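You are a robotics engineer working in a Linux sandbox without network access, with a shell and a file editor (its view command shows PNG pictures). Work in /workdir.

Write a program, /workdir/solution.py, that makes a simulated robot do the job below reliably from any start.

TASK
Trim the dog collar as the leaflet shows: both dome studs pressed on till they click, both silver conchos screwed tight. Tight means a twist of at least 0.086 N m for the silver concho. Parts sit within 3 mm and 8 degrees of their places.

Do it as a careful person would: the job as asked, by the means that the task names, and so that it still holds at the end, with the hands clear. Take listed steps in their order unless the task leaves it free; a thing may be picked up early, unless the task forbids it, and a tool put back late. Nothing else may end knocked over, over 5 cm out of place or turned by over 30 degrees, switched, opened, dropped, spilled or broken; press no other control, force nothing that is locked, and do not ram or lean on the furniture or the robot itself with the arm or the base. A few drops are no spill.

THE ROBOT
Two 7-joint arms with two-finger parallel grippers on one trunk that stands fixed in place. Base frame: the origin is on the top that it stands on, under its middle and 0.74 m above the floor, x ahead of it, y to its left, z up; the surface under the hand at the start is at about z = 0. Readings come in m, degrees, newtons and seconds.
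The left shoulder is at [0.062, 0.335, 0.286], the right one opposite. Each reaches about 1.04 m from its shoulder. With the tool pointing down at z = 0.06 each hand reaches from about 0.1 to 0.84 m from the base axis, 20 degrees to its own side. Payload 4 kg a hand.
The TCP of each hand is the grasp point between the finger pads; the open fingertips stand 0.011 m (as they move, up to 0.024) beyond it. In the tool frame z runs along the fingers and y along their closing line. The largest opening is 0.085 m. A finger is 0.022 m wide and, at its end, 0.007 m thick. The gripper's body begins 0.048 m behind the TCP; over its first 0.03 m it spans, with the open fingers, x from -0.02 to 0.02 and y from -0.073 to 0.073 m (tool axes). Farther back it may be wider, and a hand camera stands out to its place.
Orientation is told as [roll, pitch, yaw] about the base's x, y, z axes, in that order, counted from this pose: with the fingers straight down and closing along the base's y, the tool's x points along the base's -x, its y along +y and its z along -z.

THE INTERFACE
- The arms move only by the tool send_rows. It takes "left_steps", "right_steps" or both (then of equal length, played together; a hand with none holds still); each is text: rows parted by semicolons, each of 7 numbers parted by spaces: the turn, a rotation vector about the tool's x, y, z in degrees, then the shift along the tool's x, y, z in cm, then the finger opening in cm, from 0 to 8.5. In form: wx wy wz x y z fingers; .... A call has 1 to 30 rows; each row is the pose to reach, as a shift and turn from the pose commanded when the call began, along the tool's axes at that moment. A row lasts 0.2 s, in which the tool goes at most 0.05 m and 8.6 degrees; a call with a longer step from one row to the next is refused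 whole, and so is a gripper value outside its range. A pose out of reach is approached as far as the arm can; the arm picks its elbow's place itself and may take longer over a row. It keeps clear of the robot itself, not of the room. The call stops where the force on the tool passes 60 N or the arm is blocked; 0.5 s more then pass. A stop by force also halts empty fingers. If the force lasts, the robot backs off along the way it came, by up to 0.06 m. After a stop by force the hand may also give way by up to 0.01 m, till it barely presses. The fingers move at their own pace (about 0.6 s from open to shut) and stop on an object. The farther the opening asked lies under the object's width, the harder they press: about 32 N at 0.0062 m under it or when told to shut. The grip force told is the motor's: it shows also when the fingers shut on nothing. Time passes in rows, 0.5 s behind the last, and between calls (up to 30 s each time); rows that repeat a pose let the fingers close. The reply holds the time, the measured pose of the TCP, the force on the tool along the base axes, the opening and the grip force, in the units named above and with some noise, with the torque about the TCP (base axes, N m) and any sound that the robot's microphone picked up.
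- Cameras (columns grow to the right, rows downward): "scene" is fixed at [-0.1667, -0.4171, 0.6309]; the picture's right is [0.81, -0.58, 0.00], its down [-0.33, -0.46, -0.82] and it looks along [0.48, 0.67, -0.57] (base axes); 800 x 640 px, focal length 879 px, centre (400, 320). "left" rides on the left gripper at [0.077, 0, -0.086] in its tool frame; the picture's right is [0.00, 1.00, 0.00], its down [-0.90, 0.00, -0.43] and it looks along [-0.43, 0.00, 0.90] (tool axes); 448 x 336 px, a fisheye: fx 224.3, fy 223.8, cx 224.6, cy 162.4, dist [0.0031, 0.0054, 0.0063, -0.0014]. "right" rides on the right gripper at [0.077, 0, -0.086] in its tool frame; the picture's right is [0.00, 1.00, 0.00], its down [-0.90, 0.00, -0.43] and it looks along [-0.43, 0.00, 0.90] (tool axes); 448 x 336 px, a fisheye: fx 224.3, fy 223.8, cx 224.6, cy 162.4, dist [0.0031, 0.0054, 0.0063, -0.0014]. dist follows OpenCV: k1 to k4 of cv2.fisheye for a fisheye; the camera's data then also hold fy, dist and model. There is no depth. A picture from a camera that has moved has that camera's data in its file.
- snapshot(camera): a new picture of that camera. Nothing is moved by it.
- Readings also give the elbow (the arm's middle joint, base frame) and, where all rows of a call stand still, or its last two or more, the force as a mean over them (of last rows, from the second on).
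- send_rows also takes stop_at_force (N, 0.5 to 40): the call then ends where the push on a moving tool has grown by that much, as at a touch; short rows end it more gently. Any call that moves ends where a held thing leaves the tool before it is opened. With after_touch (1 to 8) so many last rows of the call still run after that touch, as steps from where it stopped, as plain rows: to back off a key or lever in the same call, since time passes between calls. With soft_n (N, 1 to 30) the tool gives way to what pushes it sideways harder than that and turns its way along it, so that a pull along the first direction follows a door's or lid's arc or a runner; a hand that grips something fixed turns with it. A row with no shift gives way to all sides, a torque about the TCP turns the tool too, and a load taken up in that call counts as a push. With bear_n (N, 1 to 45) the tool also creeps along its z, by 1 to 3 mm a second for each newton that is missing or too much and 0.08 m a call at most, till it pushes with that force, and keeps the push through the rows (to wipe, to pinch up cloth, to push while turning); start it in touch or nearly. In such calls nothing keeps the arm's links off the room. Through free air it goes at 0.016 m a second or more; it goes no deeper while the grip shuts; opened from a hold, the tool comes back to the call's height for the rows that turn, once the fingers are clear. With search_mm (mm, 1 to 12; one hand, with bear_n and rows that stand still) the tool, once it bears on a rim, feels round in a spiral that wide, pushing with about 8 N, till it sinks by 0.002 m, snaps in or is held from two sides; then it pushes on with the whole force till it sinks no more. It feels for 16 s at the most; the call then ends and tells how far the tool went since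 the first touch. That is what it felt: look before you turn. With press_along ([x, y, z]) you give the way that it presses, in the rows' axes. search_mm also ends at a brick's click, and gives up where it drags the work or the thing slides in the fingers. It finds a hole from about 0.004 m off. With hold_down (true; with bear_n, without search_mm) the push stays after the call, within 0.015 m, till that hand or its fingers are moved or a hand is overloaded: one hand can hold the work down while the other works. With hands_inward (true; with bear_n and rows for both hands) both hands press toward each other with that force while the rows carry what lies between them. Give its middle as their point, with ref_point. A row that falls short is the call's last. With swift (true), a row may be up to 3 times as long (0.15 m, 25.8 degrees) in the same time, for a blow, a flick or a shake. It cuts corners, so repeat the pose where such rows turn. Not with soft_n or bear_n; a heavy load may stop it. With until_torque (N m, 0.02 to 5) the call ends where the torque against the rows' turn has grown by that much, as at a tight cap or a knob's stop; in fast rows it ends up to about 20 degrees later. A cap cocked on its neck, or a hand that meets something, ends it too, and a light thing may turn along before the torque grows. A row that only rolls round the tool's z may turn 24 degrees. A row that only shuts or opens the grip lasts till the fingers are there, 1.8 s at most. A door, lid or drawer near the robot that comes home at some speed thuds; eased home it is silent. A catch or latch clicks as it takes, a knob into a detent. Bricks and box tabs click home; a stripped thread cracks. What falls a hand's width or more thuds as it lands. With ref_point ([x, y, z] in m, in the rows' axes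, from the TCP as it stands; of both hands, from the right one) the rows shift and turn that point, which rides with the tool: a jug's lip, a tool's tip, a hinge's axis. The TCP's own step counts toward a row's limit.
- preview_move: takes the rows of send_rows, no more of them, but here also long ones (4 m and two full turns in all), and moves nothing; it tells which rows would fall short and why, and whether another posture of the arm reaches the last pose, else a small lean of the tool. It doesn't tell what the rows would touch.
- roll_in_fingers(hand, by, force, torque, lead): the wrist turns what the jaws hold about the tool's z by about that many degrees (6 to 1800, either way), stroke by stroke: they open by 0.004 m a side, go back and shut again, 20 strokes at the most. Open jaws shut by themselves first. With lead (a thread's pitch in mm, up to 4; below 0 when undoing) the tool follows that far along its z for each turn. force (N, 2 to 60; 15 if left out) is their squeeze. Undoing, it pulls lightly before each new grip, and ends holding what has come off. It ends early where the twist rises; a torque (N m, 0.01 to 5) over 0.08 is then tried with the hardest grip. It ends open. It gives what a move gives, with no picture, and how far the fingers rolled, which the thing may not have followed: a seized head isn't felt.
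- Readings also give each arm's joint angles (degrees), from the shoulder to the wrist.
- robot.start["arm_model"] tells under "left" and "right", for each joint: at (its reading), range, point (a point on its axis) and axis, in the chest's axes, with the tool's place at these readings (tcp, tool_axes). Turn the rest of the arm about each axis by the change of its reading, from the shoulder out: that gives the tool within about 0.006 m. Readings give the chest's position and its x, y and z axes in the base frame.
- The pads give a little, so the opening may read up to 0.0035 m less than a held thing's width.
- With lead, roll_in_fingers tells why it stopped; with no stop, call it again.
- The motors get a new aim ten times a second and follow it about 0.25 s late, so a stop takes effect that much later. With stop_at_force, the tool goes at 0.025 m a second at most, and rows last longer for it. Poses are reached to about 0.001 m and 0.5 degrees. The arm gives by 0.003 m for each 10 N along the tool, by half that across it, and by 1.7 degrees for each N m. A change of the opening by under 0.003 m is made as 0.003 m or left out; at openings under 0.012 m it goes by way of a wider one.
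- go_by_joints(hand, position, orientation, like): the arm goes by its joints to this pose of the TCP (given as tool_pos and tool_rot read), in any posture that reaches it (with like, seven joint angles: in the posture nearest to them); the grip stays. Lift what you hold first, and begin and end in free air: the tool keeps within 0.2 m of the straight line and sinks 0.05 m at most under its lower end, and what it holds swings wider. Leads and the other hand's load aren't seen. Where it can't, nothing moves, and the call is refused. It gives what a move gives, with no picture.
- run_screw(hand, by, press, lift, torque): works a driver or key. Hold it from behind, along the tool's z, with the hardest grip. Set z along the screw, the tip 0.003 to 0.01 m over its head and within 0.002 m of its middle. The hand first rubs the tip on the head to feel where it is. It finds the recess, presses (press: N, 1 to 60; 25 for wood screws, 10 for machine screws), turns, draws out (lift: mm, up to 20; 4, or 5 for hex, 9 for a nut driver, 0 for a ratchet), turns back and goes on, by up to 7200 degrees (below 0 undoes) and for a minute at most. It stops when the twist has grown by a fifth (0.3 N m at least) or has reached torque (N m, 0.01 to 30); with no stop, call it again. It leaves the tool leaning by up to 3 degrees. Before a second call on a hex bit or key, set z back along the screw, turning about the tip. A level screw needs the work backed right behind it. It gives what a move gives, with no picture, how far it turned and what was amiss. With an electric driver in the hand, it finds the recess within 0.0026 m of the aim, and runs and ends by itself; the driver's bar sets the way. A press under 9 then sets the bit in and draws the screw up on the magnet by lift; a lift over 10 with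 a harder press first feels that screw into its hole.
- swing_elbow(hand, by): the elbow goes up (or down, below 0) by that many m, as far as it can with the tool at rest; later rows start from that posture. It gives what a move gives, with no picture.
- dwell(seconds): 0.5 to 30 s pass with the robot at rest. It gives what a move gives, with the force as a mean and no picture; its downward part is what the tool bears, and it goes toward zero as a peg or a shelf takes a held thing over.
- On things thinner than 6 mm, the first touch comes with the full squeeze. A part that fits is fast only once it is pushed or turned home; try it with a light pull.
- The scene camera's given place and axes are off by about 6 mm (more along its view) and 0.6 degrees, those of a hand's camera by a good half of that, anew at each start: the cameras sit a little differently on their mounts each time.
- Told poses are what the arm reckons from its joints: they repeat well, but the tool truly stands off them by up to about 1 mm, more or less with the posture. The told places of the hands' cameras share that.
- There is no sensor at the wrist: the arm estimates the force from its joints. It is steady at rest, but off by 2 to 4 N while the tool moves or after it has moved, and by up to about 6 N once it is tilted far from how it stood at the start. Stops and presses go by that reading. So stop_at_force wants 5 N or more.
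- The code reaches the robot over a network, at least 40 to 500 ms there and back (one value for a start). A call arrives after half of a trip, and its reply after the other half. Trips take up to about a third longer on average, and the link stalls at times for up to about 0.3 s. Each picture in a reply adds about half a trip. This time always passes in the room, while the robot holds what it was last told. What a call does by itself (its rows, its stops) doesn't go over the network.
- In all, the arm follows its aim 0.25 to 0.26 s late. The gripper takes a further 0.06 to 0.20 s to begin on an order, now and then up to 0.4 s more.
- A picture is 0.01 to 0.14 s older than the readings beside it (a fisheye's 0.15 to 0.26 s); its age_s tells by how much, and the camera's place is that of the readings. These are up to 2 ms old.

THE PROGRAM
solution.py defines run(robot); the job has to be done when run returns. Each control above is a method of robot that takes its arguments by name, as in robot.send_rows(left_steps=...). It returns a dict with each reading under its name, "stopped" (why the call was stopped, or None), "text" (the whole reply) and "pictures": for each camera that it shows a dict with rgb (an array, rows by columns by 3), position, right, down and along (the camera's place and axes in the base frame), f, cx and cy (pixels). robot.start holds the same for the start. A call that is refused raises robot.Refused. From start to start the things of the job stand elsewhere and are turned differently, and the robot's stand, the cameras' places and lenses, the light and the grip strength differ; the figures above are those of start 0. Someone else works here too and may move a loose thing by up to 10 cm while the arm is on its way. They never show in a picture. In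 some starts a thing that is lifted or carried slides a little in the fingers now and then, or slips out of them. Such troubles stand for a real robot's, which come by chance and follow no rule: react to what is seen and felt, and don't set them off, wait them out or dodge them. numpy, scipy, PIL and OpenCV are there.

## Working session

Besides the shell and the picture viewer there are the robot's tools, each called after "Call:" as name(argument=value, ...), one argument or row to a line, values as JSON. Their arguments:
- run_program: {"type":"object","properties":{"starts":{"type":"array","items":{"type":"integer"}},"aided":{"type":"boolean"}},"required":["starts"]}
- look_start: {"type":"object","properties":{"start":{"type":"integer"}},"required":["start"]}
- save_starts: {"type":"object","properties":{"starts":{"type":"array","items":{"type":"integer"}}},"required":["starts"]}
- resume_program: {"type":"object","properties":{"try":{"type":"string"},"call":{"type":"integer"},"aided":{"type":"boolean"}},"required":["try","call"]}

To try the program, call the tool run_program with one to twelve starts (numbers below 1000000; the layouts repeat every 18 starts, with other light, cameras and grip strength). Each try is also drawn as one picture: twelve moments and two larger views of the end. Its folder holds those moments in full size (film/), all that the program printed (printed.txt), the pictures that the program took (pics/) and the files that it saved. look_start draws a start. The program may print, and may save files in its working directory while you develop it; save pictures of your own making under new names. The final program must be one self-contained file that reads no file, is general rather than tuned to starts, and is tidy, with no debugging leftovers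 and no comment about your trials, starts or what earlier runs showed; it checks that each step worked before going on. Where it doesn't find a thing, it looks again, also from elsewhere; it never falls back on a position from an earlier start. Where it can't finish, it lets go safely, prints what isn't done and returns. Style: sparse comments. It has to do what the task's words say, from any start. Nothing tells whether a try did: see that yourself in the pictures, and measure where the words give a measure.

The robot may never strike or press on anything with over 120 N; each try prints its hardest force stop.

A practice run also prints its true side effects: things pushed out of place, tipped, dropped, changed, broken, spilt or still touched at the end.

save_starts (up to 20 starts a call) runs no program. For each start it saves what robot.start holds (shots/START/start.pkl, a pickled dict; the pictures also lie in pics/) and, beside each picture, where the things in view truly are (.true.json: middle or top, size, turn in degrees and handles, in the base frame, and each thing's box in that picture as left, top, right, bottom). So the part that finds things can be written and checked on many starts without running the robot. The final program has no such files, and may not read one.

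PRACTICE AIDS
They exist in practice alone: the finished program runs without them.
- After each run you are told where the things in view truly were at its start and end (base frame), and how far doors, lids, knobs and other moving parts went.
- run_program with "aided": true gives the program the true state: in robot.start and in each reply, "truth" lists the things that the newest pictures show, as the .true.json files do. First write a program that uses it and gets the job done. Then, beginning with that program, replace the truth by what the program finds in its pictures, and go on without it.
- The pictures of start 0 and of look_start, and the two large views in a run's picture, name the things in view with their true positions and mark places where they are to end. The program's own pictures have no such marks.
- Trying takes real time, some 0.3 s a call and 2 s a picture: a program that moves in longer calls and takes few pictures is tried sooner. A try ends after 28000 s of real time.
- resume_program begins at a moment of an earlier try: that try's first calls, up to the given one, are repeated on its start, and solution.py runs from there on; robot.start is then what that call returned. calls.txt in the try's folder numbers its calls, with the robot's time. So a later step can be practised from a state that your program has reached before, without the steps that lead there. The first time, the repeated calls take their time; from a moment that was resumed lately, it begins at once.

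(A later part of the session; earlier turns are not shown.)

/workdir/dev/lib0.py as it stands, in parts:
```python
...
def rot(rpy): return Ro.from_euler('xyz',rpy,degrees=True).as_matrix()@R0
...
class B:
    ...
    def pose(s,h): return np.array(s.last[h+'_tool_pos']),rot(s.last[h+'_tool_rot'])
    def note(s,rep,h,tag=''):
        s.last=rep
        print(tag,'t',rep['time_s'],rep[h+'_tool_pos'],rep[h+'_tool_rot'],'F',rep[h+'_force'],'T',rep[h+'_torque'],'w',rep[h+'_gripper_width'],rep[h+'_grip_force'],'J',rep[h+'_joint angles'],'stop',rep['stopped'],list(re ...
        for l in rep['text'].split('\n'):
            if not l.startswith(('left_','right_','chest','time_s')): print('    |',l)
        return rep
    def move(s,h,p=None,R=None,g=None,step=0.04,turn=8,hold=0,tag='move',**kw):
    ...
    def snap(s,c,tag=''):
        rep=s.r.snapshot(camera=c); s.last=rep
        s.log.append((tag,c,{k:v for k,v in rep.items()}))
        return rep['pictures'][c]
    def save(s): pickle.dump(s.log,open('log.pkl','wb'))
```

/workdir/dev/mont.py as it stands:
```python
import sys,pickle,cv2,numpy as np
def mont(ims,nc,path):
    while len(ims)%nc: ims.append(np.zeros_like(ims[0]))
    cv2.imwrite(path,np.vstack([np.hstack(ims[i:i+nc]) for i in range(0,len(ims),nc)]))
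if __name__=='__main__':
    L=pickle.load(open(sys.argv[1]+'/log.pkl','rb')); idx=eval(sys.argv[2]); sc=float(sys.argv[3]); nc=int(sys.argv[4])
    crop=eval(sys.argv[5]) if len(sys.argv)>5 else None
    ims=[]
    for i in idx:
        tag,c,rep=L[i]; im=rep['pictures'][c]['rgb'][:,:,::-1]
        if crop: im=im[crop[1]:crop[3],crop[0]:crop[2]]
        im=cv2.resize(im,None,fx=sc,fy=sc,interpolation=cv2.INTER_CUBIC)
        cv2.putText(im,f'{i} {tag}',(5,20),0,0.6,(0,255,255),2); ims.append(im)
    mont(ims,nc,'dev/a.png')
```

View /workdir/dev/a.png

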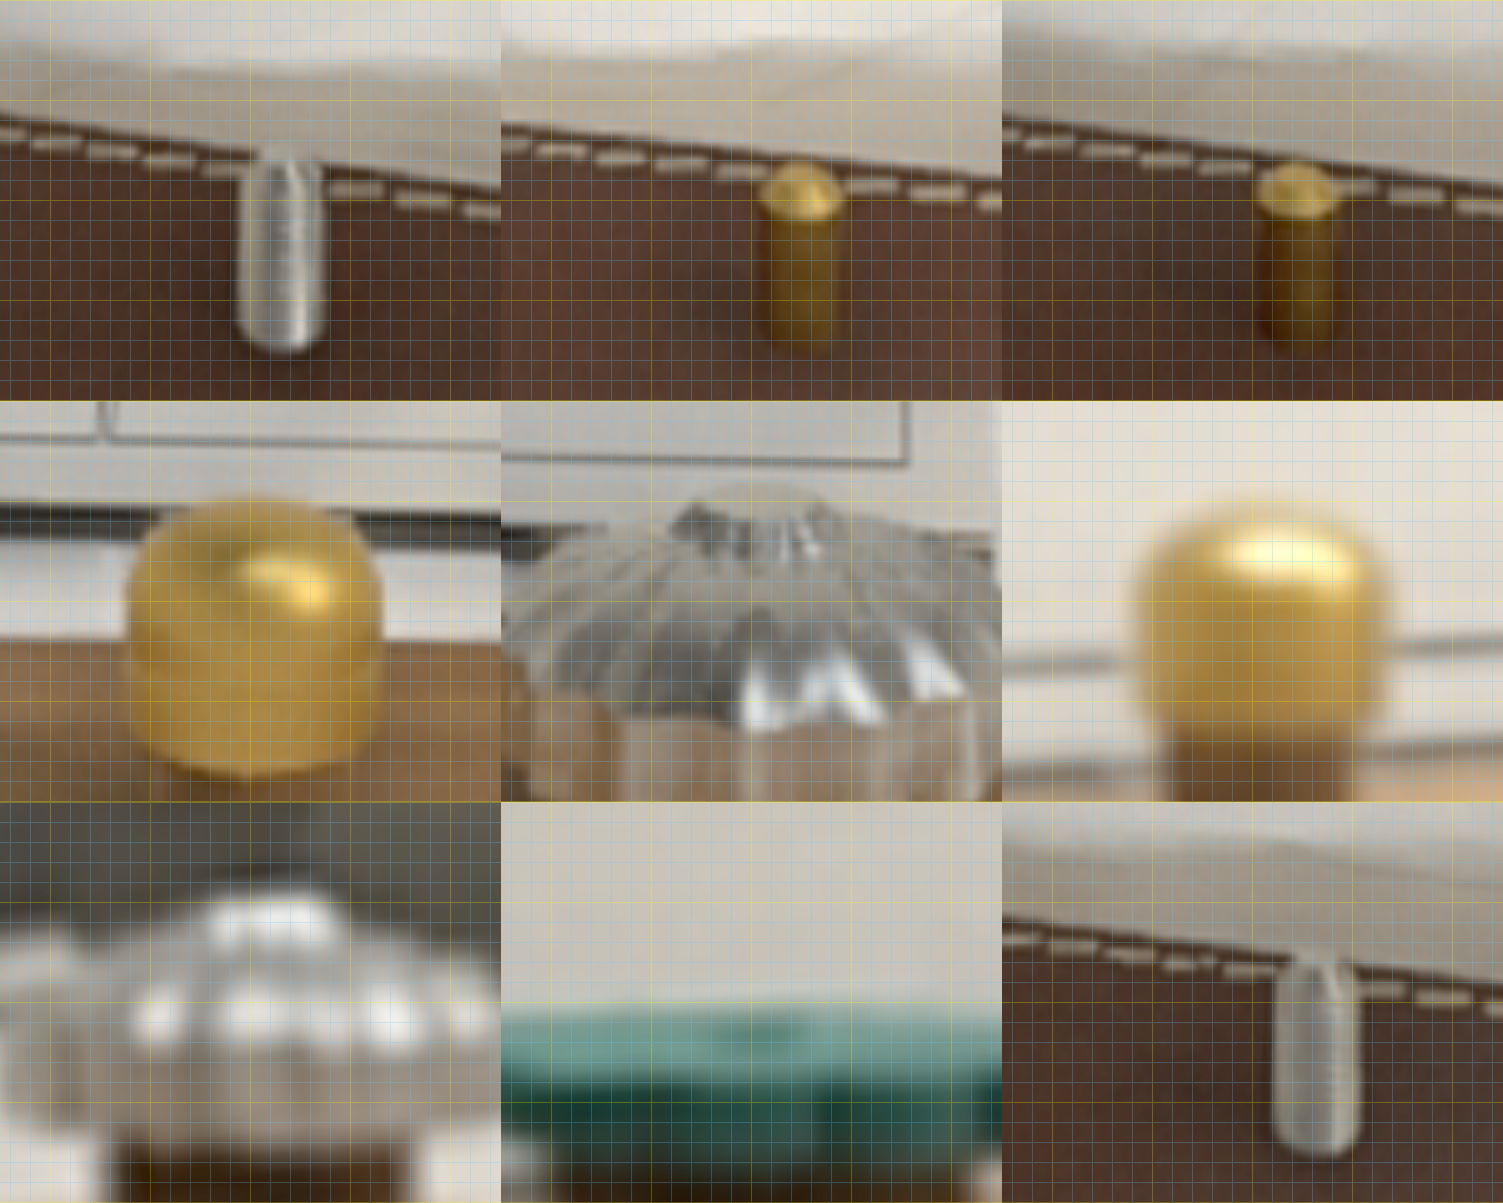

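View /workdir/dev/b.png

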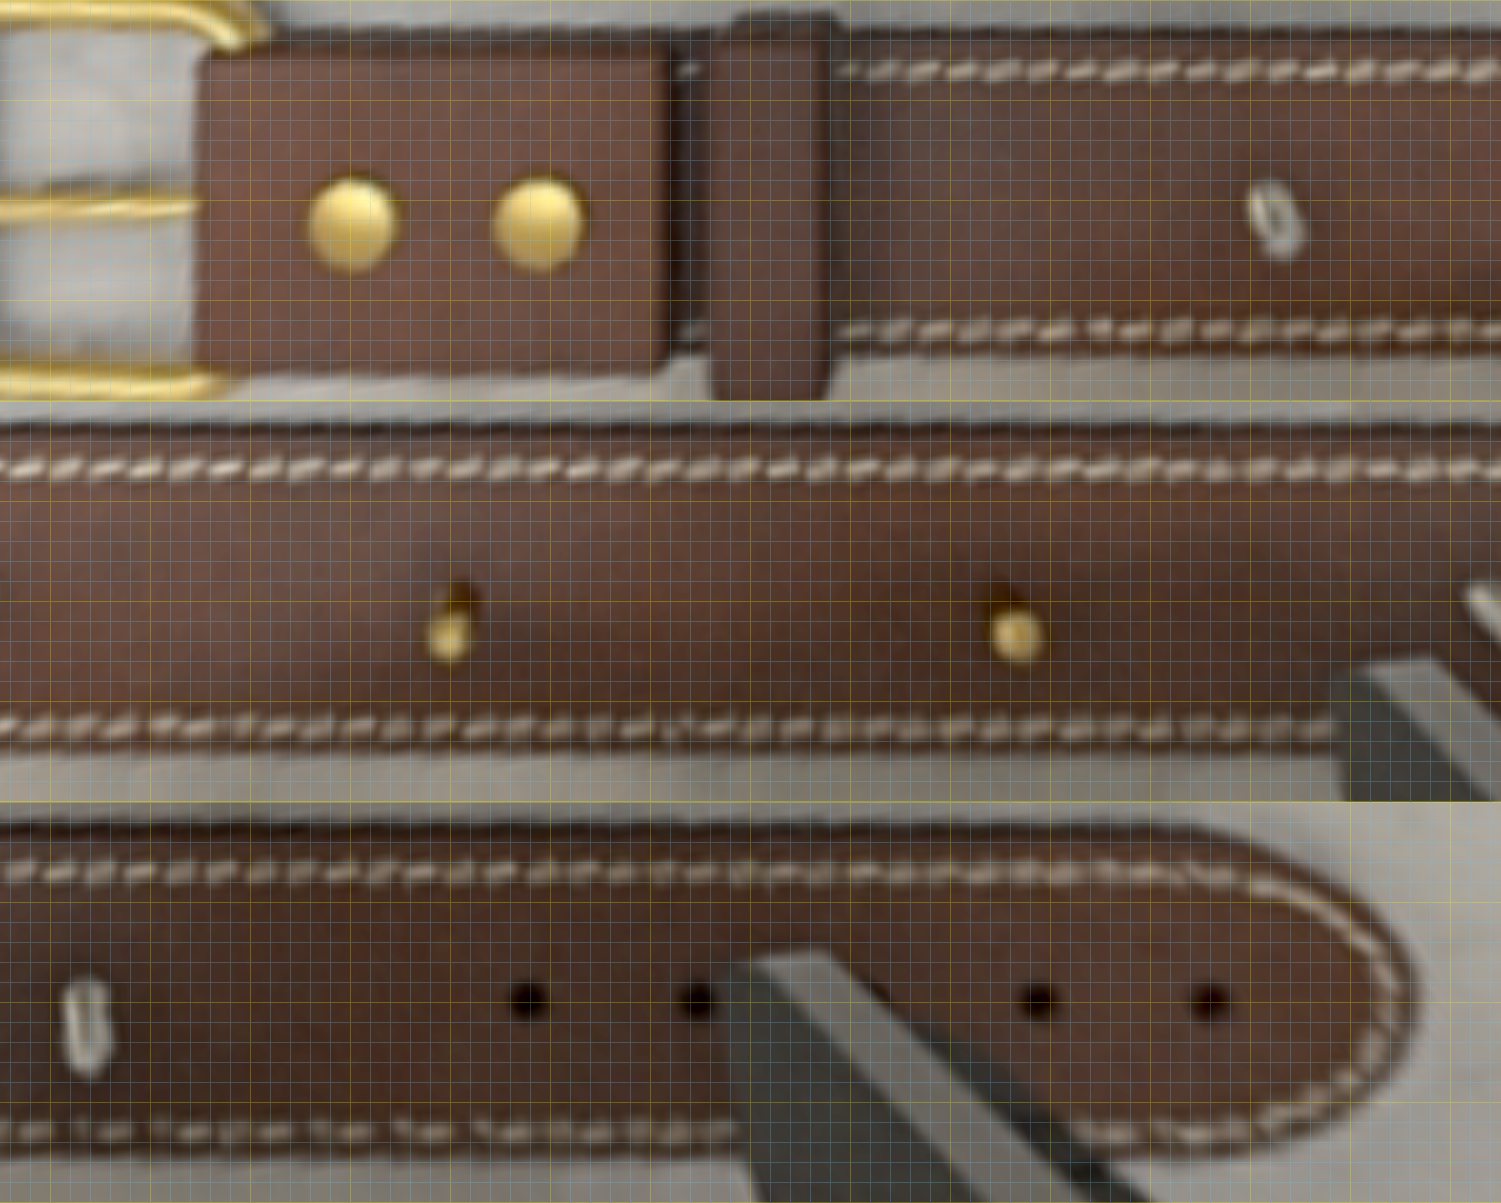

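```bash
cd /workdir; cat >> dev/lib0.py <<'E'
    def fine(s,h,p,R,n=3,tol=1.5e-4):
        p=np.array(p,float)
        for i in range(n):
            q,Q=s.pose(h); e=p-q
            if np.linalg.norm(e)<tol: break
            c,C=s.cmd[h]; s.move(h,c+e,R@Q.T@C,hold=1,tag='fine %s'%np.round(e*1e3,1))
    def go(s,h,p,R,g=None,**kw):
        s.move(h,p,R,g,hold=1,**kw); s.fine(h,p,R)
    def tru(s,name):
        print('   TRUTH',[(t['name'],t['centre'],t['yaw'],t['tilt'],t['foot_top_z'],{k:v for k,v in t.items() if k not in('name','centre','size','yaw','tilt','foot_top_z','box')}) for t in s.last.get('truth',[]) if any(n in t['name'] for n in name)])
def tip(w): return 0.011+0.05715*(np.sqrt(1-(w/0.1143-0.094)**2)-0.759)
E
sed -i "s/if not l.startswith(('left_','right_','chest','time_s'))/if not l.startswith(('left_','right_','chest','time_s','right joints','left joints'))/; s/,'J',rep\[h+'_joint angles'\],'stop',rep\['stopped'\],list(rep.get('pictures',{})))/,rep['stopped'] or '')/" dev/lib0.py
cat dev/lib0.py > solution.py; cat >> solution.py <<'E'
def run(robot):
    b=B(robot); h='right'; R=rot([0,0,0])
    b.move(h,[0.35,0.0,0.1],R)
    for g in (0,3.6,7.2):
        z=tip(g/100)
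        b.move(h,g=g,hold=4)
        b.go(h,[0.345,0.0,z+0.003],R)
        for k in range(7):
            b.move(h,b.cmd[h][0]-[0,0,0.001],hold=2,tag='down %.1f'%((b.cmd[h][0][2]-0.001-z)*1e3))
        b.move(h,[0.345,0,0.05])
    R=rot([0,0,91.8]); pc=np.array([.41124,.08837,0]); Z=np.array([0,0,1.])
    b.move(h,[0.38,0.05,0.09],g=3.4)
    b.move(h,pc+Z*.06,R); z=0.016+tip(.022)
    b.go(h,pc+Z*z,R); b.snap(h,'pregrip')
    b.move(h,g=0,hold=3,tag='grip'); b.snap(h,'grip'); b.tru(['plate'])
    b.move(h,pc+Z*.06,step=.005); b.snap(h,'lift'); b.tru(['plate'])
    R=rot([0,0,82.36]); c=np.array([.2920,.1152,0])
    b.move(h,c+Z*.06,R,step=.02); b.go(h,c+Z*(.013+tip(.022)),R); b.snap(h,'above'); b.tru(['plate'])
    for k in range(11):
        b.move(h,b.cmd[h][0]-[0,0,0.001],hold=2,tag='down')
    b.snap(h,'down'); b.tru(['plate','dog'])
    b.move(h,g=3.4,hold=3); b.move(h,c+Z*.06); b.snap(h,'off'); b.tru(['plate','dog'])
    b.save()
E
```

```text
(no output)
```

Call:
run_program(
  starts=[13],
  aided=true,
)

```text
start 13: the program ran to its end; ended at 94 s after 72 calls; force stops 0; side effects: none; picture: runs/005_start13/film.png
truly, at the start (base frame, m): dog collar middle [0.293, 0.111, 0.006], turned 82.0 degrees; brass plate middle [0.412, 0.088, 0.018], turned -88.0 degrees; leather rosette middle [0.406, 0.283, 0.019], turned -88.0 degrees; leather rosette middle [0.416, -0.045, 0.019], turned -88.0 degrees; silver concho middle [0.408, 0.218, 0.022], turned 92.0 degrees; dome stud middle [0.41, 0.165, 0.022], turned 92.0 degrees; silver concho middle [0.418, -0.107, 0.022], turned 92.0 degrees; dome stud middle [0.415, 0.011, 0.022], turned 92.0 degrees; collar leaflet middle [0.584, 0.081, 0.133], turned -91.0 degrees; peg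 board middle [0.412, 0.09, 0.01], turned -88.0 degrees; maul head middle [0.42, -0.295, 0.031], turned -90.0 degrees; leather ring middle [0.33, -0.24, 0.006], turned -90.0 degrees; leather ring middle [0.26, -0.24, 0.006], turned -90.0 degrees; leather ring middle [0.33, -0.31, 0.006], turned -90.0 degrees; leather ring middle [0.26, -0.31, 0.006], turned -90.0 degrees
truly, at the end (base frame, m): dog collar middle [0.292, 0.111, 0.006], turned 82.0 degrees; brass plate middle [0.292, 0.114, 0.006], turned -98.0 degrees; leather rosette middle [0.406, 0.283, 0.019], turned -88.0 degrees; leather rosette middle [0.416, -0.045, 0.019], turned -88.0 degrees; silver concho middle [0.408, 0.218, 0.022], turned 92.0 degrees; dome stud middle [0.41, 0.165, 0.022], turned 92.0 degrees; silver concho middle [0.418, -0.107, 0.022], turned 92.0 degrees; dome stud middle [0.415, 0.011, 0.022], turned 92.0 degrees; peg board middle [0.412, 0.09, 0.01], turned -88.0 degrees; collar leaflet middle [0.584, 0.081, 0.133], turned -91.0 degrees; leather ring middle [0.26, -0.24, 0.006], turned -90.0 degrees; leather ring middle [0.33, -0.24, 0.006], turned -90.0 degrees; leather ring middle [0.26, -0.31, 0.006], turned -90.0 degrees; leather ring middle [0.33, -0.31, 0.006], turned -90.0 degrees; maul head middle [0.42, -0.295, 0.031], turned -90.0 degrees
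[1.2, -1.4, -0.6] T [0.39, 0.19, -0.15] w 0.022 34.2 
   TRUTH [('brass plate', [0.411, 0.088, 0.038], -88.0, 0, [0.037, 0.039], {})]
move t 69.9 [0.2924, 0.1147, 0.0599] [-0.3, 0.0, 82.5] F [2.0, -1.0, 0.6] T [0.25, 0.22, 0.04] w 0.022 33.6 
move t 71.0 [0.2911, 0.1148, 0.0374] [-0.2, 0.0, 82.5] F [0.7, -0.2, 1.2] T [0.09, 0.1, 0.01] w 0.022 33.7 
fine [0.9 0.4 0.1] t 72.2 [0.2927, 0.1152, 0.0375] [-0.2, 0.0, 82.5] F [0.6, -0.2, 0.5] T [0.04, 0.08, -0.11] w 0.022 34.4 
fine [-0.7  0.  -0. ] t 73.3 [0.292, 0.1158, 0.0372] [0.3, -0.2, 82.0] F [1.0, -0.7, 0.3] T [0.14, 0.07, 0.04] w 0.022 34.2 
fine [ 0.  -0.6  0.3] t 74.5 [0.2916, 0.1152, 0.0384] [0.0, 0.5, 82.5] F [1.4, -0.6, 0.0] T [0.07, 0.06, -0.08] w 0.022 34.4 
   TRUTH [('brass plate', [0.292, 0.115, 0.016], -97.0, 0, [0.015, 0.018], {})]
down t 76.2 [0.2917, 0.1151, 0.0367] [0.0, 0.5, 82.5] F [1.6, -0.8, 0.8] T [0.16, 0.15, 0.0] w 0.022 33.4 
down t 77.5 [0.2917, 0.1149, 0.036] [0.0, 0.5, 82.5] F [1.4, -0.7, 0.6] T [0.26, 0.18, 0.02] w 0.022 33.9 
down t 78.9 [0.2919, 0.1149, 0.0349] [0.0, 0.4, 82.4] F [1.6, -0.6, 1.2] T [0.21, 0.12, 0.01] w 0.022 34.4 
down t 80.2 [0.2922, 0.115, 0.0345] [0.0, 0.3, 82.4] F [2.0, -0.6, 2.5] T [0.29, 0.06, 0.01] w 0.022 33.6 
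down t 81.6 [0.2917, 0.1149, 0.0326] [0.1, 0.5, 82.5] F [1.5, -0.1, 1.3] T [0.02, 0.25, 0.05] w 0.022 33.7 
down t 82.9 [0.2918, 0.1149, 0.0318] [0.0, 0.5, 82.5] F [1.4, -0.3, 1.0] T [0.1, 0.19, 0.0] w 0.022 33.9 
down t 84.3 [0.2919, 0.115, 0.0307] [0.0, 0.5, 82.5] F [1.3, -0.4, 1.2] T [0.17, 0.18, 0.02] w 0.022 34.3 
down t 85.6 [0.2919, 0.1149, 0.0296] [0.0, 0.5, 82.5] F [1.1, -0.6, 0.6] T [0.23, 0.12, -0.07] w 0.022 33.7 
down t 87.0 [0.2919, 0.115, 0.0297] [0.0, 0.5, 82.5] F [1.1, -0.7, 0.5] T [0.25, 0.14, -0.09] w 0.022 33.3 
down t 88.3 [0.2921, 0.115, 0.0291] [0.0, 0.4, 82.4] F [1.5, -0.2, 2.6] T [0.19, 0.17, -0.11] w 0.022 33.8 
down t 89.6 [0.292, 0.115, 0.029] [0.0, 0.4, 82.5] F [1.0, -1.4, 5.9] T [0.19, 0.18, -0.09] w 0.022 33.9 
   TRUTH [('dog collar', [0.292, 0.111, 0.006], 82.0, 0, [-0.001, 0.013], {}), ('brass plate', [0.292, 0.115, 0.007], -98.0, 0, [0.005, 0.008], {})]
move t 92.2 [0.2918, 0.1148, 0.0291] [0.0, 0.5, 82.5] F [1.0, -0.3, 1.8] T [0.17, 0.14, -0.14] w 0.034 0.1 
move t 93.1 [0.292, 0.1149, 0.0602] [0.0, 0.4, 82.4] F [0.2, -1.6, 0.1] T [0.35, 0.07, -0.18] w 0.034 0.0 
   TRUTH [('dog collar', [0.292, 0.111, 0.006], 82.0, 0, [-0.001, 0.013], {}), ('brass plate', [0.292, 0.114, 0.006], -98.0, 0, [0.005, 0.007], {})]
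```

```bash
cd /workdir; d=$(ls -d runs/*/ | tail -1); cut -c1-210 $d/printed.txt | head -75;  python3 dev/mont.py $d "range(6)" 2 3 "(100,100,348,336)"
```

```text
move t 1.8 [0.3493, -0.0007, 0.0996] [0.0, -0.1, 0.0] F [1.9, -0.8, 0.8] T [0.17, 0.22, 0.0] w 0.0853 0.0 
move t 4.3 [0.3497, -0.0007, 0.1] [0.1, -0.1, 0.0] F [1.7, -0.8, 0.8] T [0.15, 0.19, 0.01] w 0.0 27.8 
move t 5.7 [0.3443, -0.0002, 0.0273] [0.1, -0.1, 0.0] F [-0.6, -0.7, 1.1] T [0.16, -0.17, -0.05] w 0.0 27.5 
fine [0.7 0.2 0.2] t 6.8 [0.3456, -0.0003, 0.0272] [0.1, -0.1, 0.0] F [-1.3, -0.8, 0.5] T [0.14, -0.21, 0.02] w 0.0 27.3 
fine [-0.6  0.3  0.3] t 8.0 [0.3449, 0.0004, 0.0282] [-0.3, 0.2, 0.0] F [-0.5, -0.7, 0.5] T [0.19, -0.11, -0.03] w 0.0 27.3 
fine [ 0.1 -0.4 -0.7] t 9.2 [0.345, 0.0001, 0.0271] [0.1, -0.1, 0.0] F [-0.6, 0.1, 0.4] T [0.01, -0.09, -0.04] w 0.0 26.9 
down 1.9 t 10.6 [0.345, 0.0003, 0.0263] [0.1, -0.1, 0.0] F [-0.6, -0.1, 0.6] T [0.05, -0.16, 0.0] w 0.0 26.7 
down 0.9 t 11.9 [0.3448, 0.0003, 0.0252] [0.1, -0.1, 0.0] F [-0.2, -0.2, 1.0] T [0.07, -0.12, 0.01] w 0.0 27.1 
down -0.1 t 13.2 [0.3448, 0.0004, 0.0243] [0.1, -0.1, 0.0] F [0.0, -0.6, 1.3] T [0.09, -0.09, 0.11] w 0.0 27.5 
down -1.1 t 14.6 [0.345, 0.0007, 0.0242] [0.1, -0.1, 0.0] F [0.1, -0.6, 3.7] T [0.11, -0.09, 0.09] w 0.0 27.3 
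down -2.1 t 15.9 [0.3449, 0.0006, 0.0242] [0.2, -0.1, 0.0] F [0.3, -0.3, 5.6] T [0.1, -0.09, 0.1] w 0.0 27.4 
down -3.1 t 17.3 [0.3449, 0.0006, 0.0242] [0.2, -0.1, 0.0] F [0.1, -0.7, 7.9] T [0.08, -0.05, 0.09] w 0.0 26.7 
down -4.1 t 18.6 [0.3449, 0.0006, 0.0242] [0.2, -0.1, 0.0] F [-0.3, -1.3, 10.1] T [0.07, -0.04, 0.11] w 0.0 27.0 
move t 19.7 [0.3449, -0.0007, 0.0498] [0.1, -0.1, 0.0] F [0.4, -1.0, -1.1] T [0.23, 0.14, -0.14] w 0.0 27.3 
move t 21.9 [0.3449, -0.0004, 0.0499] [0.1, -0.1, 0.0] F [0.5, -0.8, -1.3] T [0.2, 0.14, -0.12] w 0.036 0.0 
move t 23.0 [0.3446, -0.0005, 0.0259] [0.1, 0.0, 0.0] F [-0.5, -0.7, 0.5] T [0.11, -0.05, -0.01] w 0.036 0.2 
fine [0.4 0.5 0.5] t 24.1 [0.3452, 0.0005, 0.0263] [0.1, -0.1, 0.0] F [-1.2, -1.6, 0.1] T [0.22, -0.14, -0.09] w 0.036 0.1 
fine [-0.2 -0.5  0.1] t 25.3 [0.3446, -0.0006, 0.0273] [-0.3, 0.2, 0.0] F [-0.3, -1.4, 0.4] T [0.25, -0.02, -0.16] w 0.036 0.0 
fine [ 0.4  0.6 -0.9] t 26.4 [0.3451, 0.0002, 0.0261] [0.1, 0.0, 0.0] F [-1.0, -1.9, 1.2] T [0.29, -0.22, -0.06] w 0.036 0.0 
down 1.6 t 27.8 [0.3453, 0.0005, 0.0252] [0.1, -0.1, 0.0] F [0.2, -1.7, 1.3] T [0.23, -0.02, -0.04] w 0.036 0.2 
down 0.6 t 29.1 [0.3453, 0.0001, 0.0242] [0.1, -0.1, 0.0] F [0.1, -1.9, 1.5] T [0.33, -0.12, -0.01] w 0.036 0.2 
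down -0.4 t 30.5 [0.3451, 0.0005, 0.0234] [0.1, -0.1, 0.0] F [-0.6, -1.5, 2.2] T [0.28, -0.14, -0.05] w 0.036 0.1 
down -1.4 t 31.8 [0.3451, 0.0005, 0.0234] [0.1, 0.0, 0.0] F [-0.9, -1.9, 4.6] T [0.27, -0.11, -0.06] w 0.036 0.1 
down -2.4 t 33.2 [0.3451, 0.0005, 0.0234] [0.1, 0.0, 0.0] F [-1.3, -2.6, 6.8] T [0.28, -0.09, -0.05] w 0.036 0.0 
down -3.4 t 34.5 [0.3451, 0.0006, 0.0233] [0.1, 0.0, 0.0] F [-1.7, -2.8, 8.9] T [0.26, -0.08, -0.06] w 0.036 0.4 
down -4.4 t 35.9 [0.3451, 0.0007, 0.0233] [0.0, -0.1, 0.0] F [-2.0, -3.3, 11.1] T [0.22, -0.07, -0.06] w 0.0364 1.0 
move t 36.8 [0.3445, -0.001, 0.0504] [0.1, -0.1, 0.0] F [2.1, 1.2, -0.7] T [-0.13, 0.19, -0.02] w 0.036 0.1 
move t 38.9 [0.345, -0.0001, 0.0505] [0.1, -0.1, 0.0] F [1.4, 0.9, -0.2] T [-0.06, 0.09, 0.04] w 0.0721 0.1 
move t 40.1 [0.3444, 0.0001, 0.019] [0.1, 0.0, 0.0] F [1.1, -1.7, 1.2] T [0.34, 0.07, 0.02] w 0.0721 0.1 
fine [ 0.6 -0.1 -0.1] t 41.2 [0.3452, -0.001, 0.019] [0.1, 0.0, 0.0] F [1.0, -1.2, 1.3] T [0.21, 0.1, -0.02] w 0.0721 0.1 
fine [-0.2  1.  -0.1] t 42.4 [0.3451, 0.0004, 0.0189] [0.1, 0.0, 0.0] F [1.3, -2.1, 1.3] T [0.31, 0.22, -0.04] w 0.0721 0.2 
fine [-0.1 -0.4 -0. ] t 43.5 [0.3452, 0.0005, 0.0189] [-0.3, 0.2, 0.0] F [1.2, -1.4, 1.4] T [0.14, 0.17, -0.02] w 0.0721 0.2 
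down 1.7 t 44.9 [0.3453, 0.0003, 0.0176] [-0.4, 0.2, 0.0] F [1.0, -1.6, 1.6] T [0.26, 0.23, 0.01] w 0.0721 0.0 
down 0.7 t 46.2 [0.3451, 0.0005, 0.0165] [-0.4, 0.2, 0.0] F [0.9, -2.0, 1.7] T [0.35, 0.06, -0.02] w 0.0721 0.0 
down -0.3 t 47.6 [0.3453, 0.0006, 0.0161] [-0.2, 0.2, 0.0] F [1.5, -2.1, 2.8] T [0.41, 0.18, 0.0] w 0.0721 0.0 
down -1.3 t 48.9 [0.3452, 0.0006, 0.016] [-0.2, 0.2, 0.0] F [1.2, -2.5, 4.1] T [0.45, 0.17, -0.01] w 0.0721 0.2 
down -2.3 t 50.2 [0.3454, 0.0009, 0.0159] [0.0, 0.1, 0.0] F [0.6, -2.5, 5.4] T [0.46, 0.12, 0.0] w 0.0724 0.3 
down -3.3 t 51.6 [0.3453, 0.001, 0.0158] [-0.1, 0.1, 0.0] F [1.3, -2.3, 7.4] T [0.46, 0.14, 0.02] w 0.0724 1.8 
down -4.3 t 53.0 [0.3453, 0.0012, 0.0157] [-0.1, 0.0, 0.0] F [0.8, -2.6, 9.5] T [0.42, 0.12, 0.01] w 0.0728 2.0 
move t 54.0 [0.3448, -0.0003, 0.0503] [-0.3, 0.2, 0.0] F [0.0, -0.5, -1.5] T [0.05, -0.14, -0.04] w 0.0721 0.1 
move t 55.2 [0.3793, 0.0506, 0.0906] [-0.4, 0.3, 0.0] F [0.7, -2.0, 0.7] T [0.41, 0.0, 0.0] w 0.034 0.1 
move t 58.5 [0.412, 0.0876, 0.0602] [0.3, -0.1, 91.8] F [-0.3, -1.3, -0.9] T [0.29, -0.02, -0.1] w 0.034 0.0 
move t 59.7 [0.4106, 0.0881, 0.0406] [0.2, 0.0, 91.8] F [1.6, -0.6, 2.1] T [0.14, 0.1, 0.08] w 0.034 0.0 
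fine [ 0.6  0.3 -0.1] t 60.8 [0.412, 0.0882, 0.0406] [-0.2, 0.3, 91.8] F [0.6, 0.1, 1.6] T [0.1, 0.02, -0.04] w 0.034 0.1 
fine [-0.8  0.2 -0.1] t 62.0 [0.4112, 0.0888, 0.0406] [-0.1, -0.4, 91.8] F [1.2, 0.2, 1.6] T [0.07, 0.2, -0.01] w 0.034 0.0 
fine [ 0.  -0.4 -0.1] t 63.1 [0.4105, 0.0879, 0.0401] [0.2, 0.0, 91.8] F [0.4, 0.3, 1.4] T [-0.02, 0.05, 0.02] w 0.034 0.1 
grip t 65.4 [0.4106, 0.0879, 0.0402] [0.3, 0.0, 91.8] F [0.5, 0.2, 1.6] T [-0.01, 0.07, 0.02] w 0.022 33.3 
   TRUTH [('brass plate', [0.411, 0.088, 0.018], -88.0, 0, [0.017, 0.02], {})]
move t 67.4 [0.4111, 0.0883, 0.06] [0.2, 0.0, 91.8] F [1.2, -1.4, -0.6] T [0.39, 0.19, -0.15] w 0.022 34.2 
   TRUTH [('brass plate', [0.411, 0.088, 0.038], -88.0, 0, [0.037, 0.039], {})]
move t 69.9 [0.2924, 0.1147, 0.0599] [-0.3, 0.0, 82.5] F [2.0, -1.0, 0.6] T [0.25, 0.22, 0.04] w 0.022 33.6 
move t 71.0 [0.2911, 0.1148, 0.0374] [-0.2, 0.0, 82.5] F [0.7, -0.2, 1.2] T [0.09, 0.1, 0.01] w 0.022 33.7 
fine [0.9 0.4 0.1] t 72.2 [0.2927, 0.1152, 0.0375] [-0.2, 0.0, 82.5] F [0.6, -0.2, 0.5] T [0.04, 0.08, -0.11] w 0.022 34.4 
fine [-0.7  0.  -0. ] t 73.3 [0.292, 0.1158, 0.0372] [0.3, -0.2, 82.0] F [1.0, -0.7, 0.3] T [0.14, 0.07, 0.04] w 0.022 34.2 
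fine [ 0.  -0.6  0.3] t 74.5 [0.2916, 0.1152, 0.0384] [0.0, 0.5, 82.5] F [1.4, -0.6, 0.0] T [0.07, 0.06, -0.08] w 0.022 34.4 
   TRUTH [('brass plate', [0.292, 0.115, 0.016], -97.0, 0, [0.015, 0.018], {})]
down t 76.2 [0.2917, 0.1151, 0.0367] [0.0, 0.5, 82.5] F [1.6, -0.8, 0.8] T [0.16, 0.15, 0.0] w 0.022 33.4 
down t 77.5 [0.2917, 0.1149, 0.036] [0.0, 0.5, 82.5] F [1.4, -0.7, 0.6] T [0.26, 0.18, 0.02] w 0.022 33.9 
down t 78.9 [0.2919, 0.1149, 0.0349] [0.0, 0.4, 82.4] F [1.6, -0.6, 1.2] T [0.21, 0.12, 0.01] w 0.022 34.4 
down t 80.2 [0.2922, 0.115, 0.0345] [0.0, 0.3, 82.4] F [2.0, -0.6, 2.5] T [0.29, 0.06, 0.01] w 0.022 33.6 
down t 81.6 [0.2917, 0.1149, 0.0326] [0.1, 0.5, 82.5] F [1.5, -0.1, 1.3] T [0.02, 0.25, 0.05] w 0.022 33.7 
down t 82.9 [0.2918, 0.1149, 0.0318] [0.0, 0.5, 82.5] F [1.4, -0.3, 1.0] T [0.1, 0.19, 0.0] w 0.022 33.9 
down t 84.3 [0.2919, 0.115, 0.0307] [0.0, 0.5, 82.5] F [1.3, -0.4, 1.2] T [0.17, 0.18, 0.02] w 0.022 34.3 
down t 85.6 [0.2919, 0.1149, 0.0296] [0.0, 0.5, 82.5] F [1.1, -0.6, 0.6] T [0.23, 0.12, -0.07] w 0.022 33.7 
down t 87.0 [0.2919, 0.115, 0.0297] [0.0, 0.5, 82.5] F [1.1, -0.7, 0.5] T [0.25, 0.14, -0.09] w 0.022 33.3 
down t 88.3 [0.2921, 0.115, 0.0291] [0.0, 0.4, 82.4] F [1.5, -0.2, 2.6] T [0.19, 0.17, -0.11] w 0.022 33.8 
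down t 89.6 [0.292, 0.115, 0.029] [0.0, 0.4, 82.5] F [1.0, -1.4, 5.9] T [0.19, 0.18, -0.09] w 0.022 33.9 
   TRUTH [('dog collar', [0.292, 0.111, 0.006], 82.0, 0, [-0.001, 0.013], {}), ('brass plate', [0.292, 0.115, 0.007], -98.0, 0, [0.005, 0.008], {})]
move t 92.2 [0.2918, 0.1148, 0.0291] [0.0, 0.5, 82.5] F [1.0, -0.3, 1.8] T [0.17, 0.14, -0.14] w 0.034 0.1 
move t 93.1 [0.292, 0.1149, 0.0602] [0.0, 0.4, 82.4] F [0.2, -1.6, 0.1] T [0.35, 0.07, -0.18] w 0.034 0.0 
   TRUTH [('dog collar', [0.292, 0.111, 0.006], 82.0, 0, [-0.001, 0.013], {}), ('brass plate', [0.292, 0.114, 0.006], -98.0, 0, [0.005, 0.007], {})]
```

View /workdir/dev/a.png

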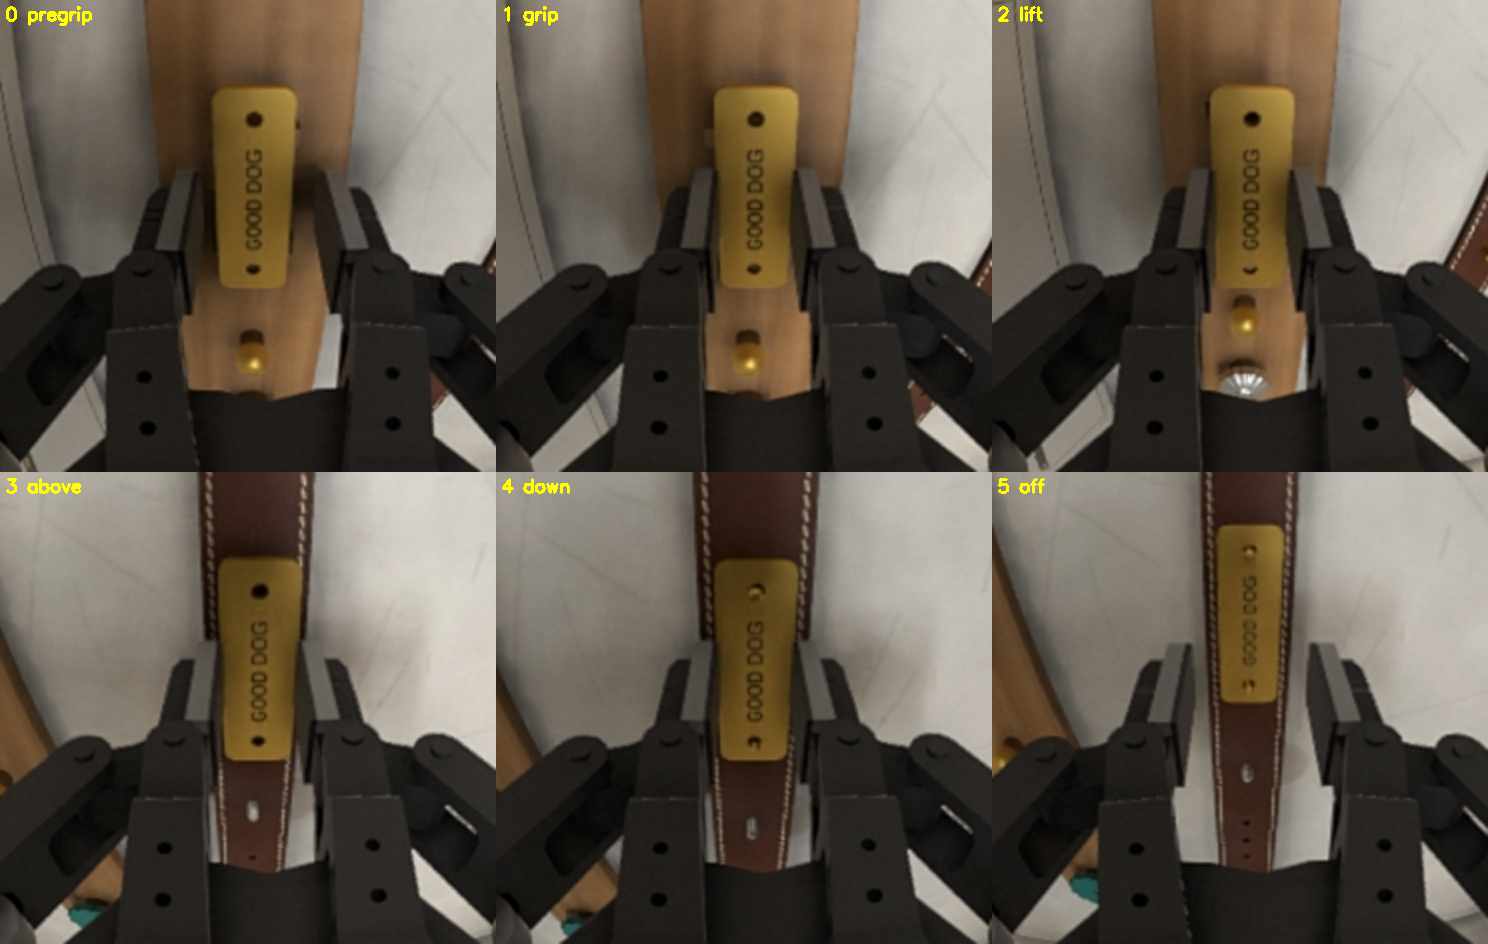

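```bash
cd /workdir; cat dev/lib0.py > solution.py; cat >> solution.py <<'E'
def run(robot):
    b=B(robot); h='right'; Z=np.array([0,0,1.])
    c=np.array([.2918,.1151,0]); u=np.array([np.cos(np.radians(82.36)),np.sin(np.radians(82.36)),0])
    R=rot([0,0,0])
    def pick(p,w,z,name):
        p=np.array([*p,0])
        b.move(h,p+Z*.065,R,g=w*100+1.2); b.move(h,p+Z*(z+tip(w)),step=.005,hold=1); b.snap(h,'pregrip')
        b.move(h,g=0,hold=3,tag='grip'); e=b.pose(h)[0]-p; e[1:]=0
        b.move(h,p+Z*.06,step=.005); b.snap(h,'lift'); b.tru([name]); return e
    def down(p,z0,z1,name):
        b.move(h,p+Z*.06); b.move(h,p+Z*z0,step=.005,hold=1); print('ERR',(b.pose(h)[0]-p)[:2]*1e3)
        while b.cmd[h][0][2]>z1:
            b.move(h,b.cmd[h][0]-[0,0,0.001],hold=2,tag='down')
        b.snap(h,'down'); b.tru([name,'dog'])
    e=pick((.4137,.0114),.013,.0175,'stud')
    down(c-u*.027+e,.014+tip(.013),.004+tip(.013),'stud')
    r=robot.send_rows(right_steps='; '.join(['0 0 0 0 0 0 0']*8),bear_n=20); b.note(r,h,'bear20'); b.cmd[h]=b.pose(h); b.tru(['stud'])
    r=robot.send_rows(right_steps='; '.join(['0 0 0 0 0 0 0']*8),bear_n=40); b.note(r,h,'bear40'); b.cmd[h]=b.pose(h); b.tru(['stud'])
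    b.snap(h,'pressed')
    b.move(h,g=2.5,hold=3); b.move(h,b.cmd[h][0]+Z*.03); b.snap(h,'off'); b.tru(['stud','dog'])
    e=pick((.41572,-.04453),.036,.0165,'rosette')
    down(c-u*.076+e,.014+tip(.036),.004+tip(.036),'rosette')
    b.move(h,g=4.8,hold=3); b.move(h,b.cmd[h][0]+Z*.03); b.snap(h,'off'); b.tru(['rosette','dog'])
    e=pick((.4174,-.1065),.023,.018,'concho')
    down(c-u*.076+e,.015+tip(.023),.009+tip(.023),'concho')
    b.save()
E
```

```text
(no output)
```

Call:
resume_program(
  try="005_start13",
  call=72,
  aided=true,
)

```text
start 13: the program ran to its end; ended at 180 s after 62 calls; force stops 0; side effects: collar rosette1 is still touched; collar concho1 is still touched; picture: runs/006_start13/film.png
truly, at the start (base frame, m): dog collar middle [0.293, 0.111, 0.006], turned 82.0 degrees; brass plate middle [0.412, 0.088, 0.018], turned -88.0 degrees; leather rosette middle [0.406, 0.283, 0.019], turned -88.0 degrees; leather rosette middle [0.416, -0.045, 0.019], turned -88.0 degrees; silver concho middle [0.408, 0.218, 0.022], turned 92.0 degrees; dome stud middle [0.41, 0.165, 0.022], turned 92.0 degrees; silver concho middle [0.418, -0.107, 0.022], turned 92.0 degrees; dome stud middle [0.415, 0.011, 0.022], turned 92.0 degrees; collar leaflet middle [0.584, 0.081, 0.133], turned -91.0 degrees; peg board middle [0.412, 0.09, 0.01], turned -88.0 degrees; maul head middle [0.42, -0.295, 0.031], turned -90.0 degrees; leather ring middle [0.33, -0.24, 0.006], turned -90.0 degrees; leather ring middle [0.26, -0.24, 0.006], turned -90.0 degrees; leather ring middle [0.33, -0.31, 0.006], turned -90.0 degrees; leather ring middle [0.26, -0.31, 0.006], turned -90.0 degrees
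truly, at the end (base frame, m): dog collar middle [0.293, 0.114, 0.006], turned 83.0 degrees; brass plate middle [0.294, 0.117, 0.006], turned -97.0 degrees; leather rosette middle [0.406, 0.29, 0.019], turned -88.0 degrees; leather rosette middle [0.284, 0.042, 0.006], turned -89.0 degrees; silver concho middle [0.409, 0.225, 0.022], turned 92.0 degrees; dome stud middle [0.411, 0.172, 0.022], turned 92.0 degrees; silver concho middle [0.292, 0.04, 0.022], turned 122.0 degrees; dome stud middle [0.29, 0.09, 0.012], turned 92.0 degrees; peg board middle [0.414, 0.098, 0.01], turned -88.0 degrees; leather ring middle [0.26, -0.24, 0.006], turned -90.0 degrees; leather ring middle [0.33, -0.24, 0.006], turned -90.0 degrees; collar leaflet middle [0.584, 0.081, 0.133], turned -91.0 degrees; leather ring middle [0.26, -0.31, 0.006], turned -90.0 degrees; leather ring middle [0.33, -0.31, 0.006], turned -90.0 degrees; maul head middle [0.42, -0.295, 0.031], turned -90.0 degrees
0.0275] [0.1, 0.0, 0.0] F [-3.4, -11.5, 45.2] T [-0.05, 0.26, -0.06] w 0.036 34.2 
   TRUTH [('dog collar', [0.293, 0.112, 0.006], 83.0, 0, [-0.001, 0.013], {}), ('leather rosette', [0.407, 0.282, 0.019], -88.0, 0, [0.017, 0.021], {}), ('leather rosette', [0.284, 0.039, 0.015], -87.0, 1, [0.013, 0.017], {})]
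move t 157.7 [0.2826, 0.0391, 0.0276] [0.1, 0.0, 0.0] F [1.0, -0.5, 0.8] T [0.09, 0.26, 0.0] w 0.048 0.0 
move t 158.6 [0.2826, 0.0389, 0.0383] [0.1, 0.0, 0.0] F [0.3, 0.0, -0.6] T [0.01, -0.07, -0.16] w 0.048 0.0 
   TRUTH [('dog collar', [0.293, 0.112, 0.006], 83.0, 0, [-0.001, 0.013], {}), ('leather rosette', [0.407, 0.282, 0.019], -88.0, 0, [0.017, 0.021], {}), ('leather rosette', [0.283, 0.04, 0.007], -89.0, 0, [0.005, 0.009], {})]
move t 160.9 [0.4166, -0.1083, 0.0452] [0.4, 0.5, 0.0] F [1.3, -0.3, 0.3] T [0.08, 0.14, -0.08] w 0.0348 0.1 
move t 162.8 [0.4163, -0.1066, 0.032] [0.1, 0.1, -0.1] F [-3.2, -2.0, 24.5] T [-0.23, 0.26, -0.02] w 0.036 2.8 
grip t 165.6 [0.4185, -0.1042, 0.0331] [0.1, 0.0, -0.2] F [0.1, -0.5, 24.5] T [0.18, -0.04, -0.12] w 0.0224 32.8 
move t 167.1 [0.4162, -0.1076, 0.04] [0.1, 0.4, -0.1] F [0.8, -0.7, -0.2] T [0.13, 0.15, -0.1] w 0.0224 32.8 
   TRUTH [('silver concho', [0.41, 0.217, 0.022], 92.0, 0, [0.017, 0.028], {}), ('silver concho', [0.424, -0.108, 0.029], 122.0, 0, [0.023, 0.034], {})]
move t 170.0 [0.2829, 0.0388, 0.0417] [0.1, 0.4, -0.1] F [1.5, -0.9, -0.2] T [0.11, 0.23, -0.04] w 0.0224 33.2 
move t 171.9 [0.2831, 0.0389, 0.0326] [0.1, 0.1, -0.1] F [-0.8, -7.3, 29.7] T [0.17, 0.31, -0.04] w 0.0224 33.3 
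ERR [ 0.30407513 -0.87465456]
down t 173.3 [0.2832, 0.0392, 0.0325] [0.2, 0.1, -0.1] F [0.0, -6.1, 31.4] T [0.11, 0.29, -0.04] w 0.0224 33.2 
down t 174.6 [0.2832, 0.0394, 0.0325] [0.2, 0.1, -0.1] F [0.0, -6.5, 33.4] T [0.11, 0.31, -0.02] w 0.0224 33.0 
down t 175.9 [0.2834, 0.0394, 0.0326] [0.2, 0.1, -0.1] F [-0.2, -7.1, 35.7] T [0.11, 0.32, -0.04] w 0.0224 33.1 
down t 177.3 [0.2835, 0.0397, 0.0326] [0.2, 0.1, -0.1] F [-0.3, -7.7, 37.8] T [0.09, 0.32, -0.03] w 0.0224 33.5 
down t 178.6 [0.2835, 0.0399, 0.0326] [0.2, 0.0, -0.1] F [0.6, -6.4, 39.5] T [0.04, 0.33, -0.02] w 0.0224 32.7 
down t 180.0 [0.2839, 0.0402, 0.0324] [0.2, 0.0, -0.1] F [0.5, -7.0, 41.7] T [0.03, 0.34, -0.04] w 0.0224 33.1 
   TRUTH [('dog collar', [0.293, 0.114, 0.006], 83.0, 0, [-0.001, 0.013], {}), ('silver concho', [0.409, 0.225, 0.022], 92.0, 0, [0.017, 0.028], {}), ('silver concho', [0.292, 0.04, 0.022], 122.0, 0, [0.016, 0.027], {})]
```

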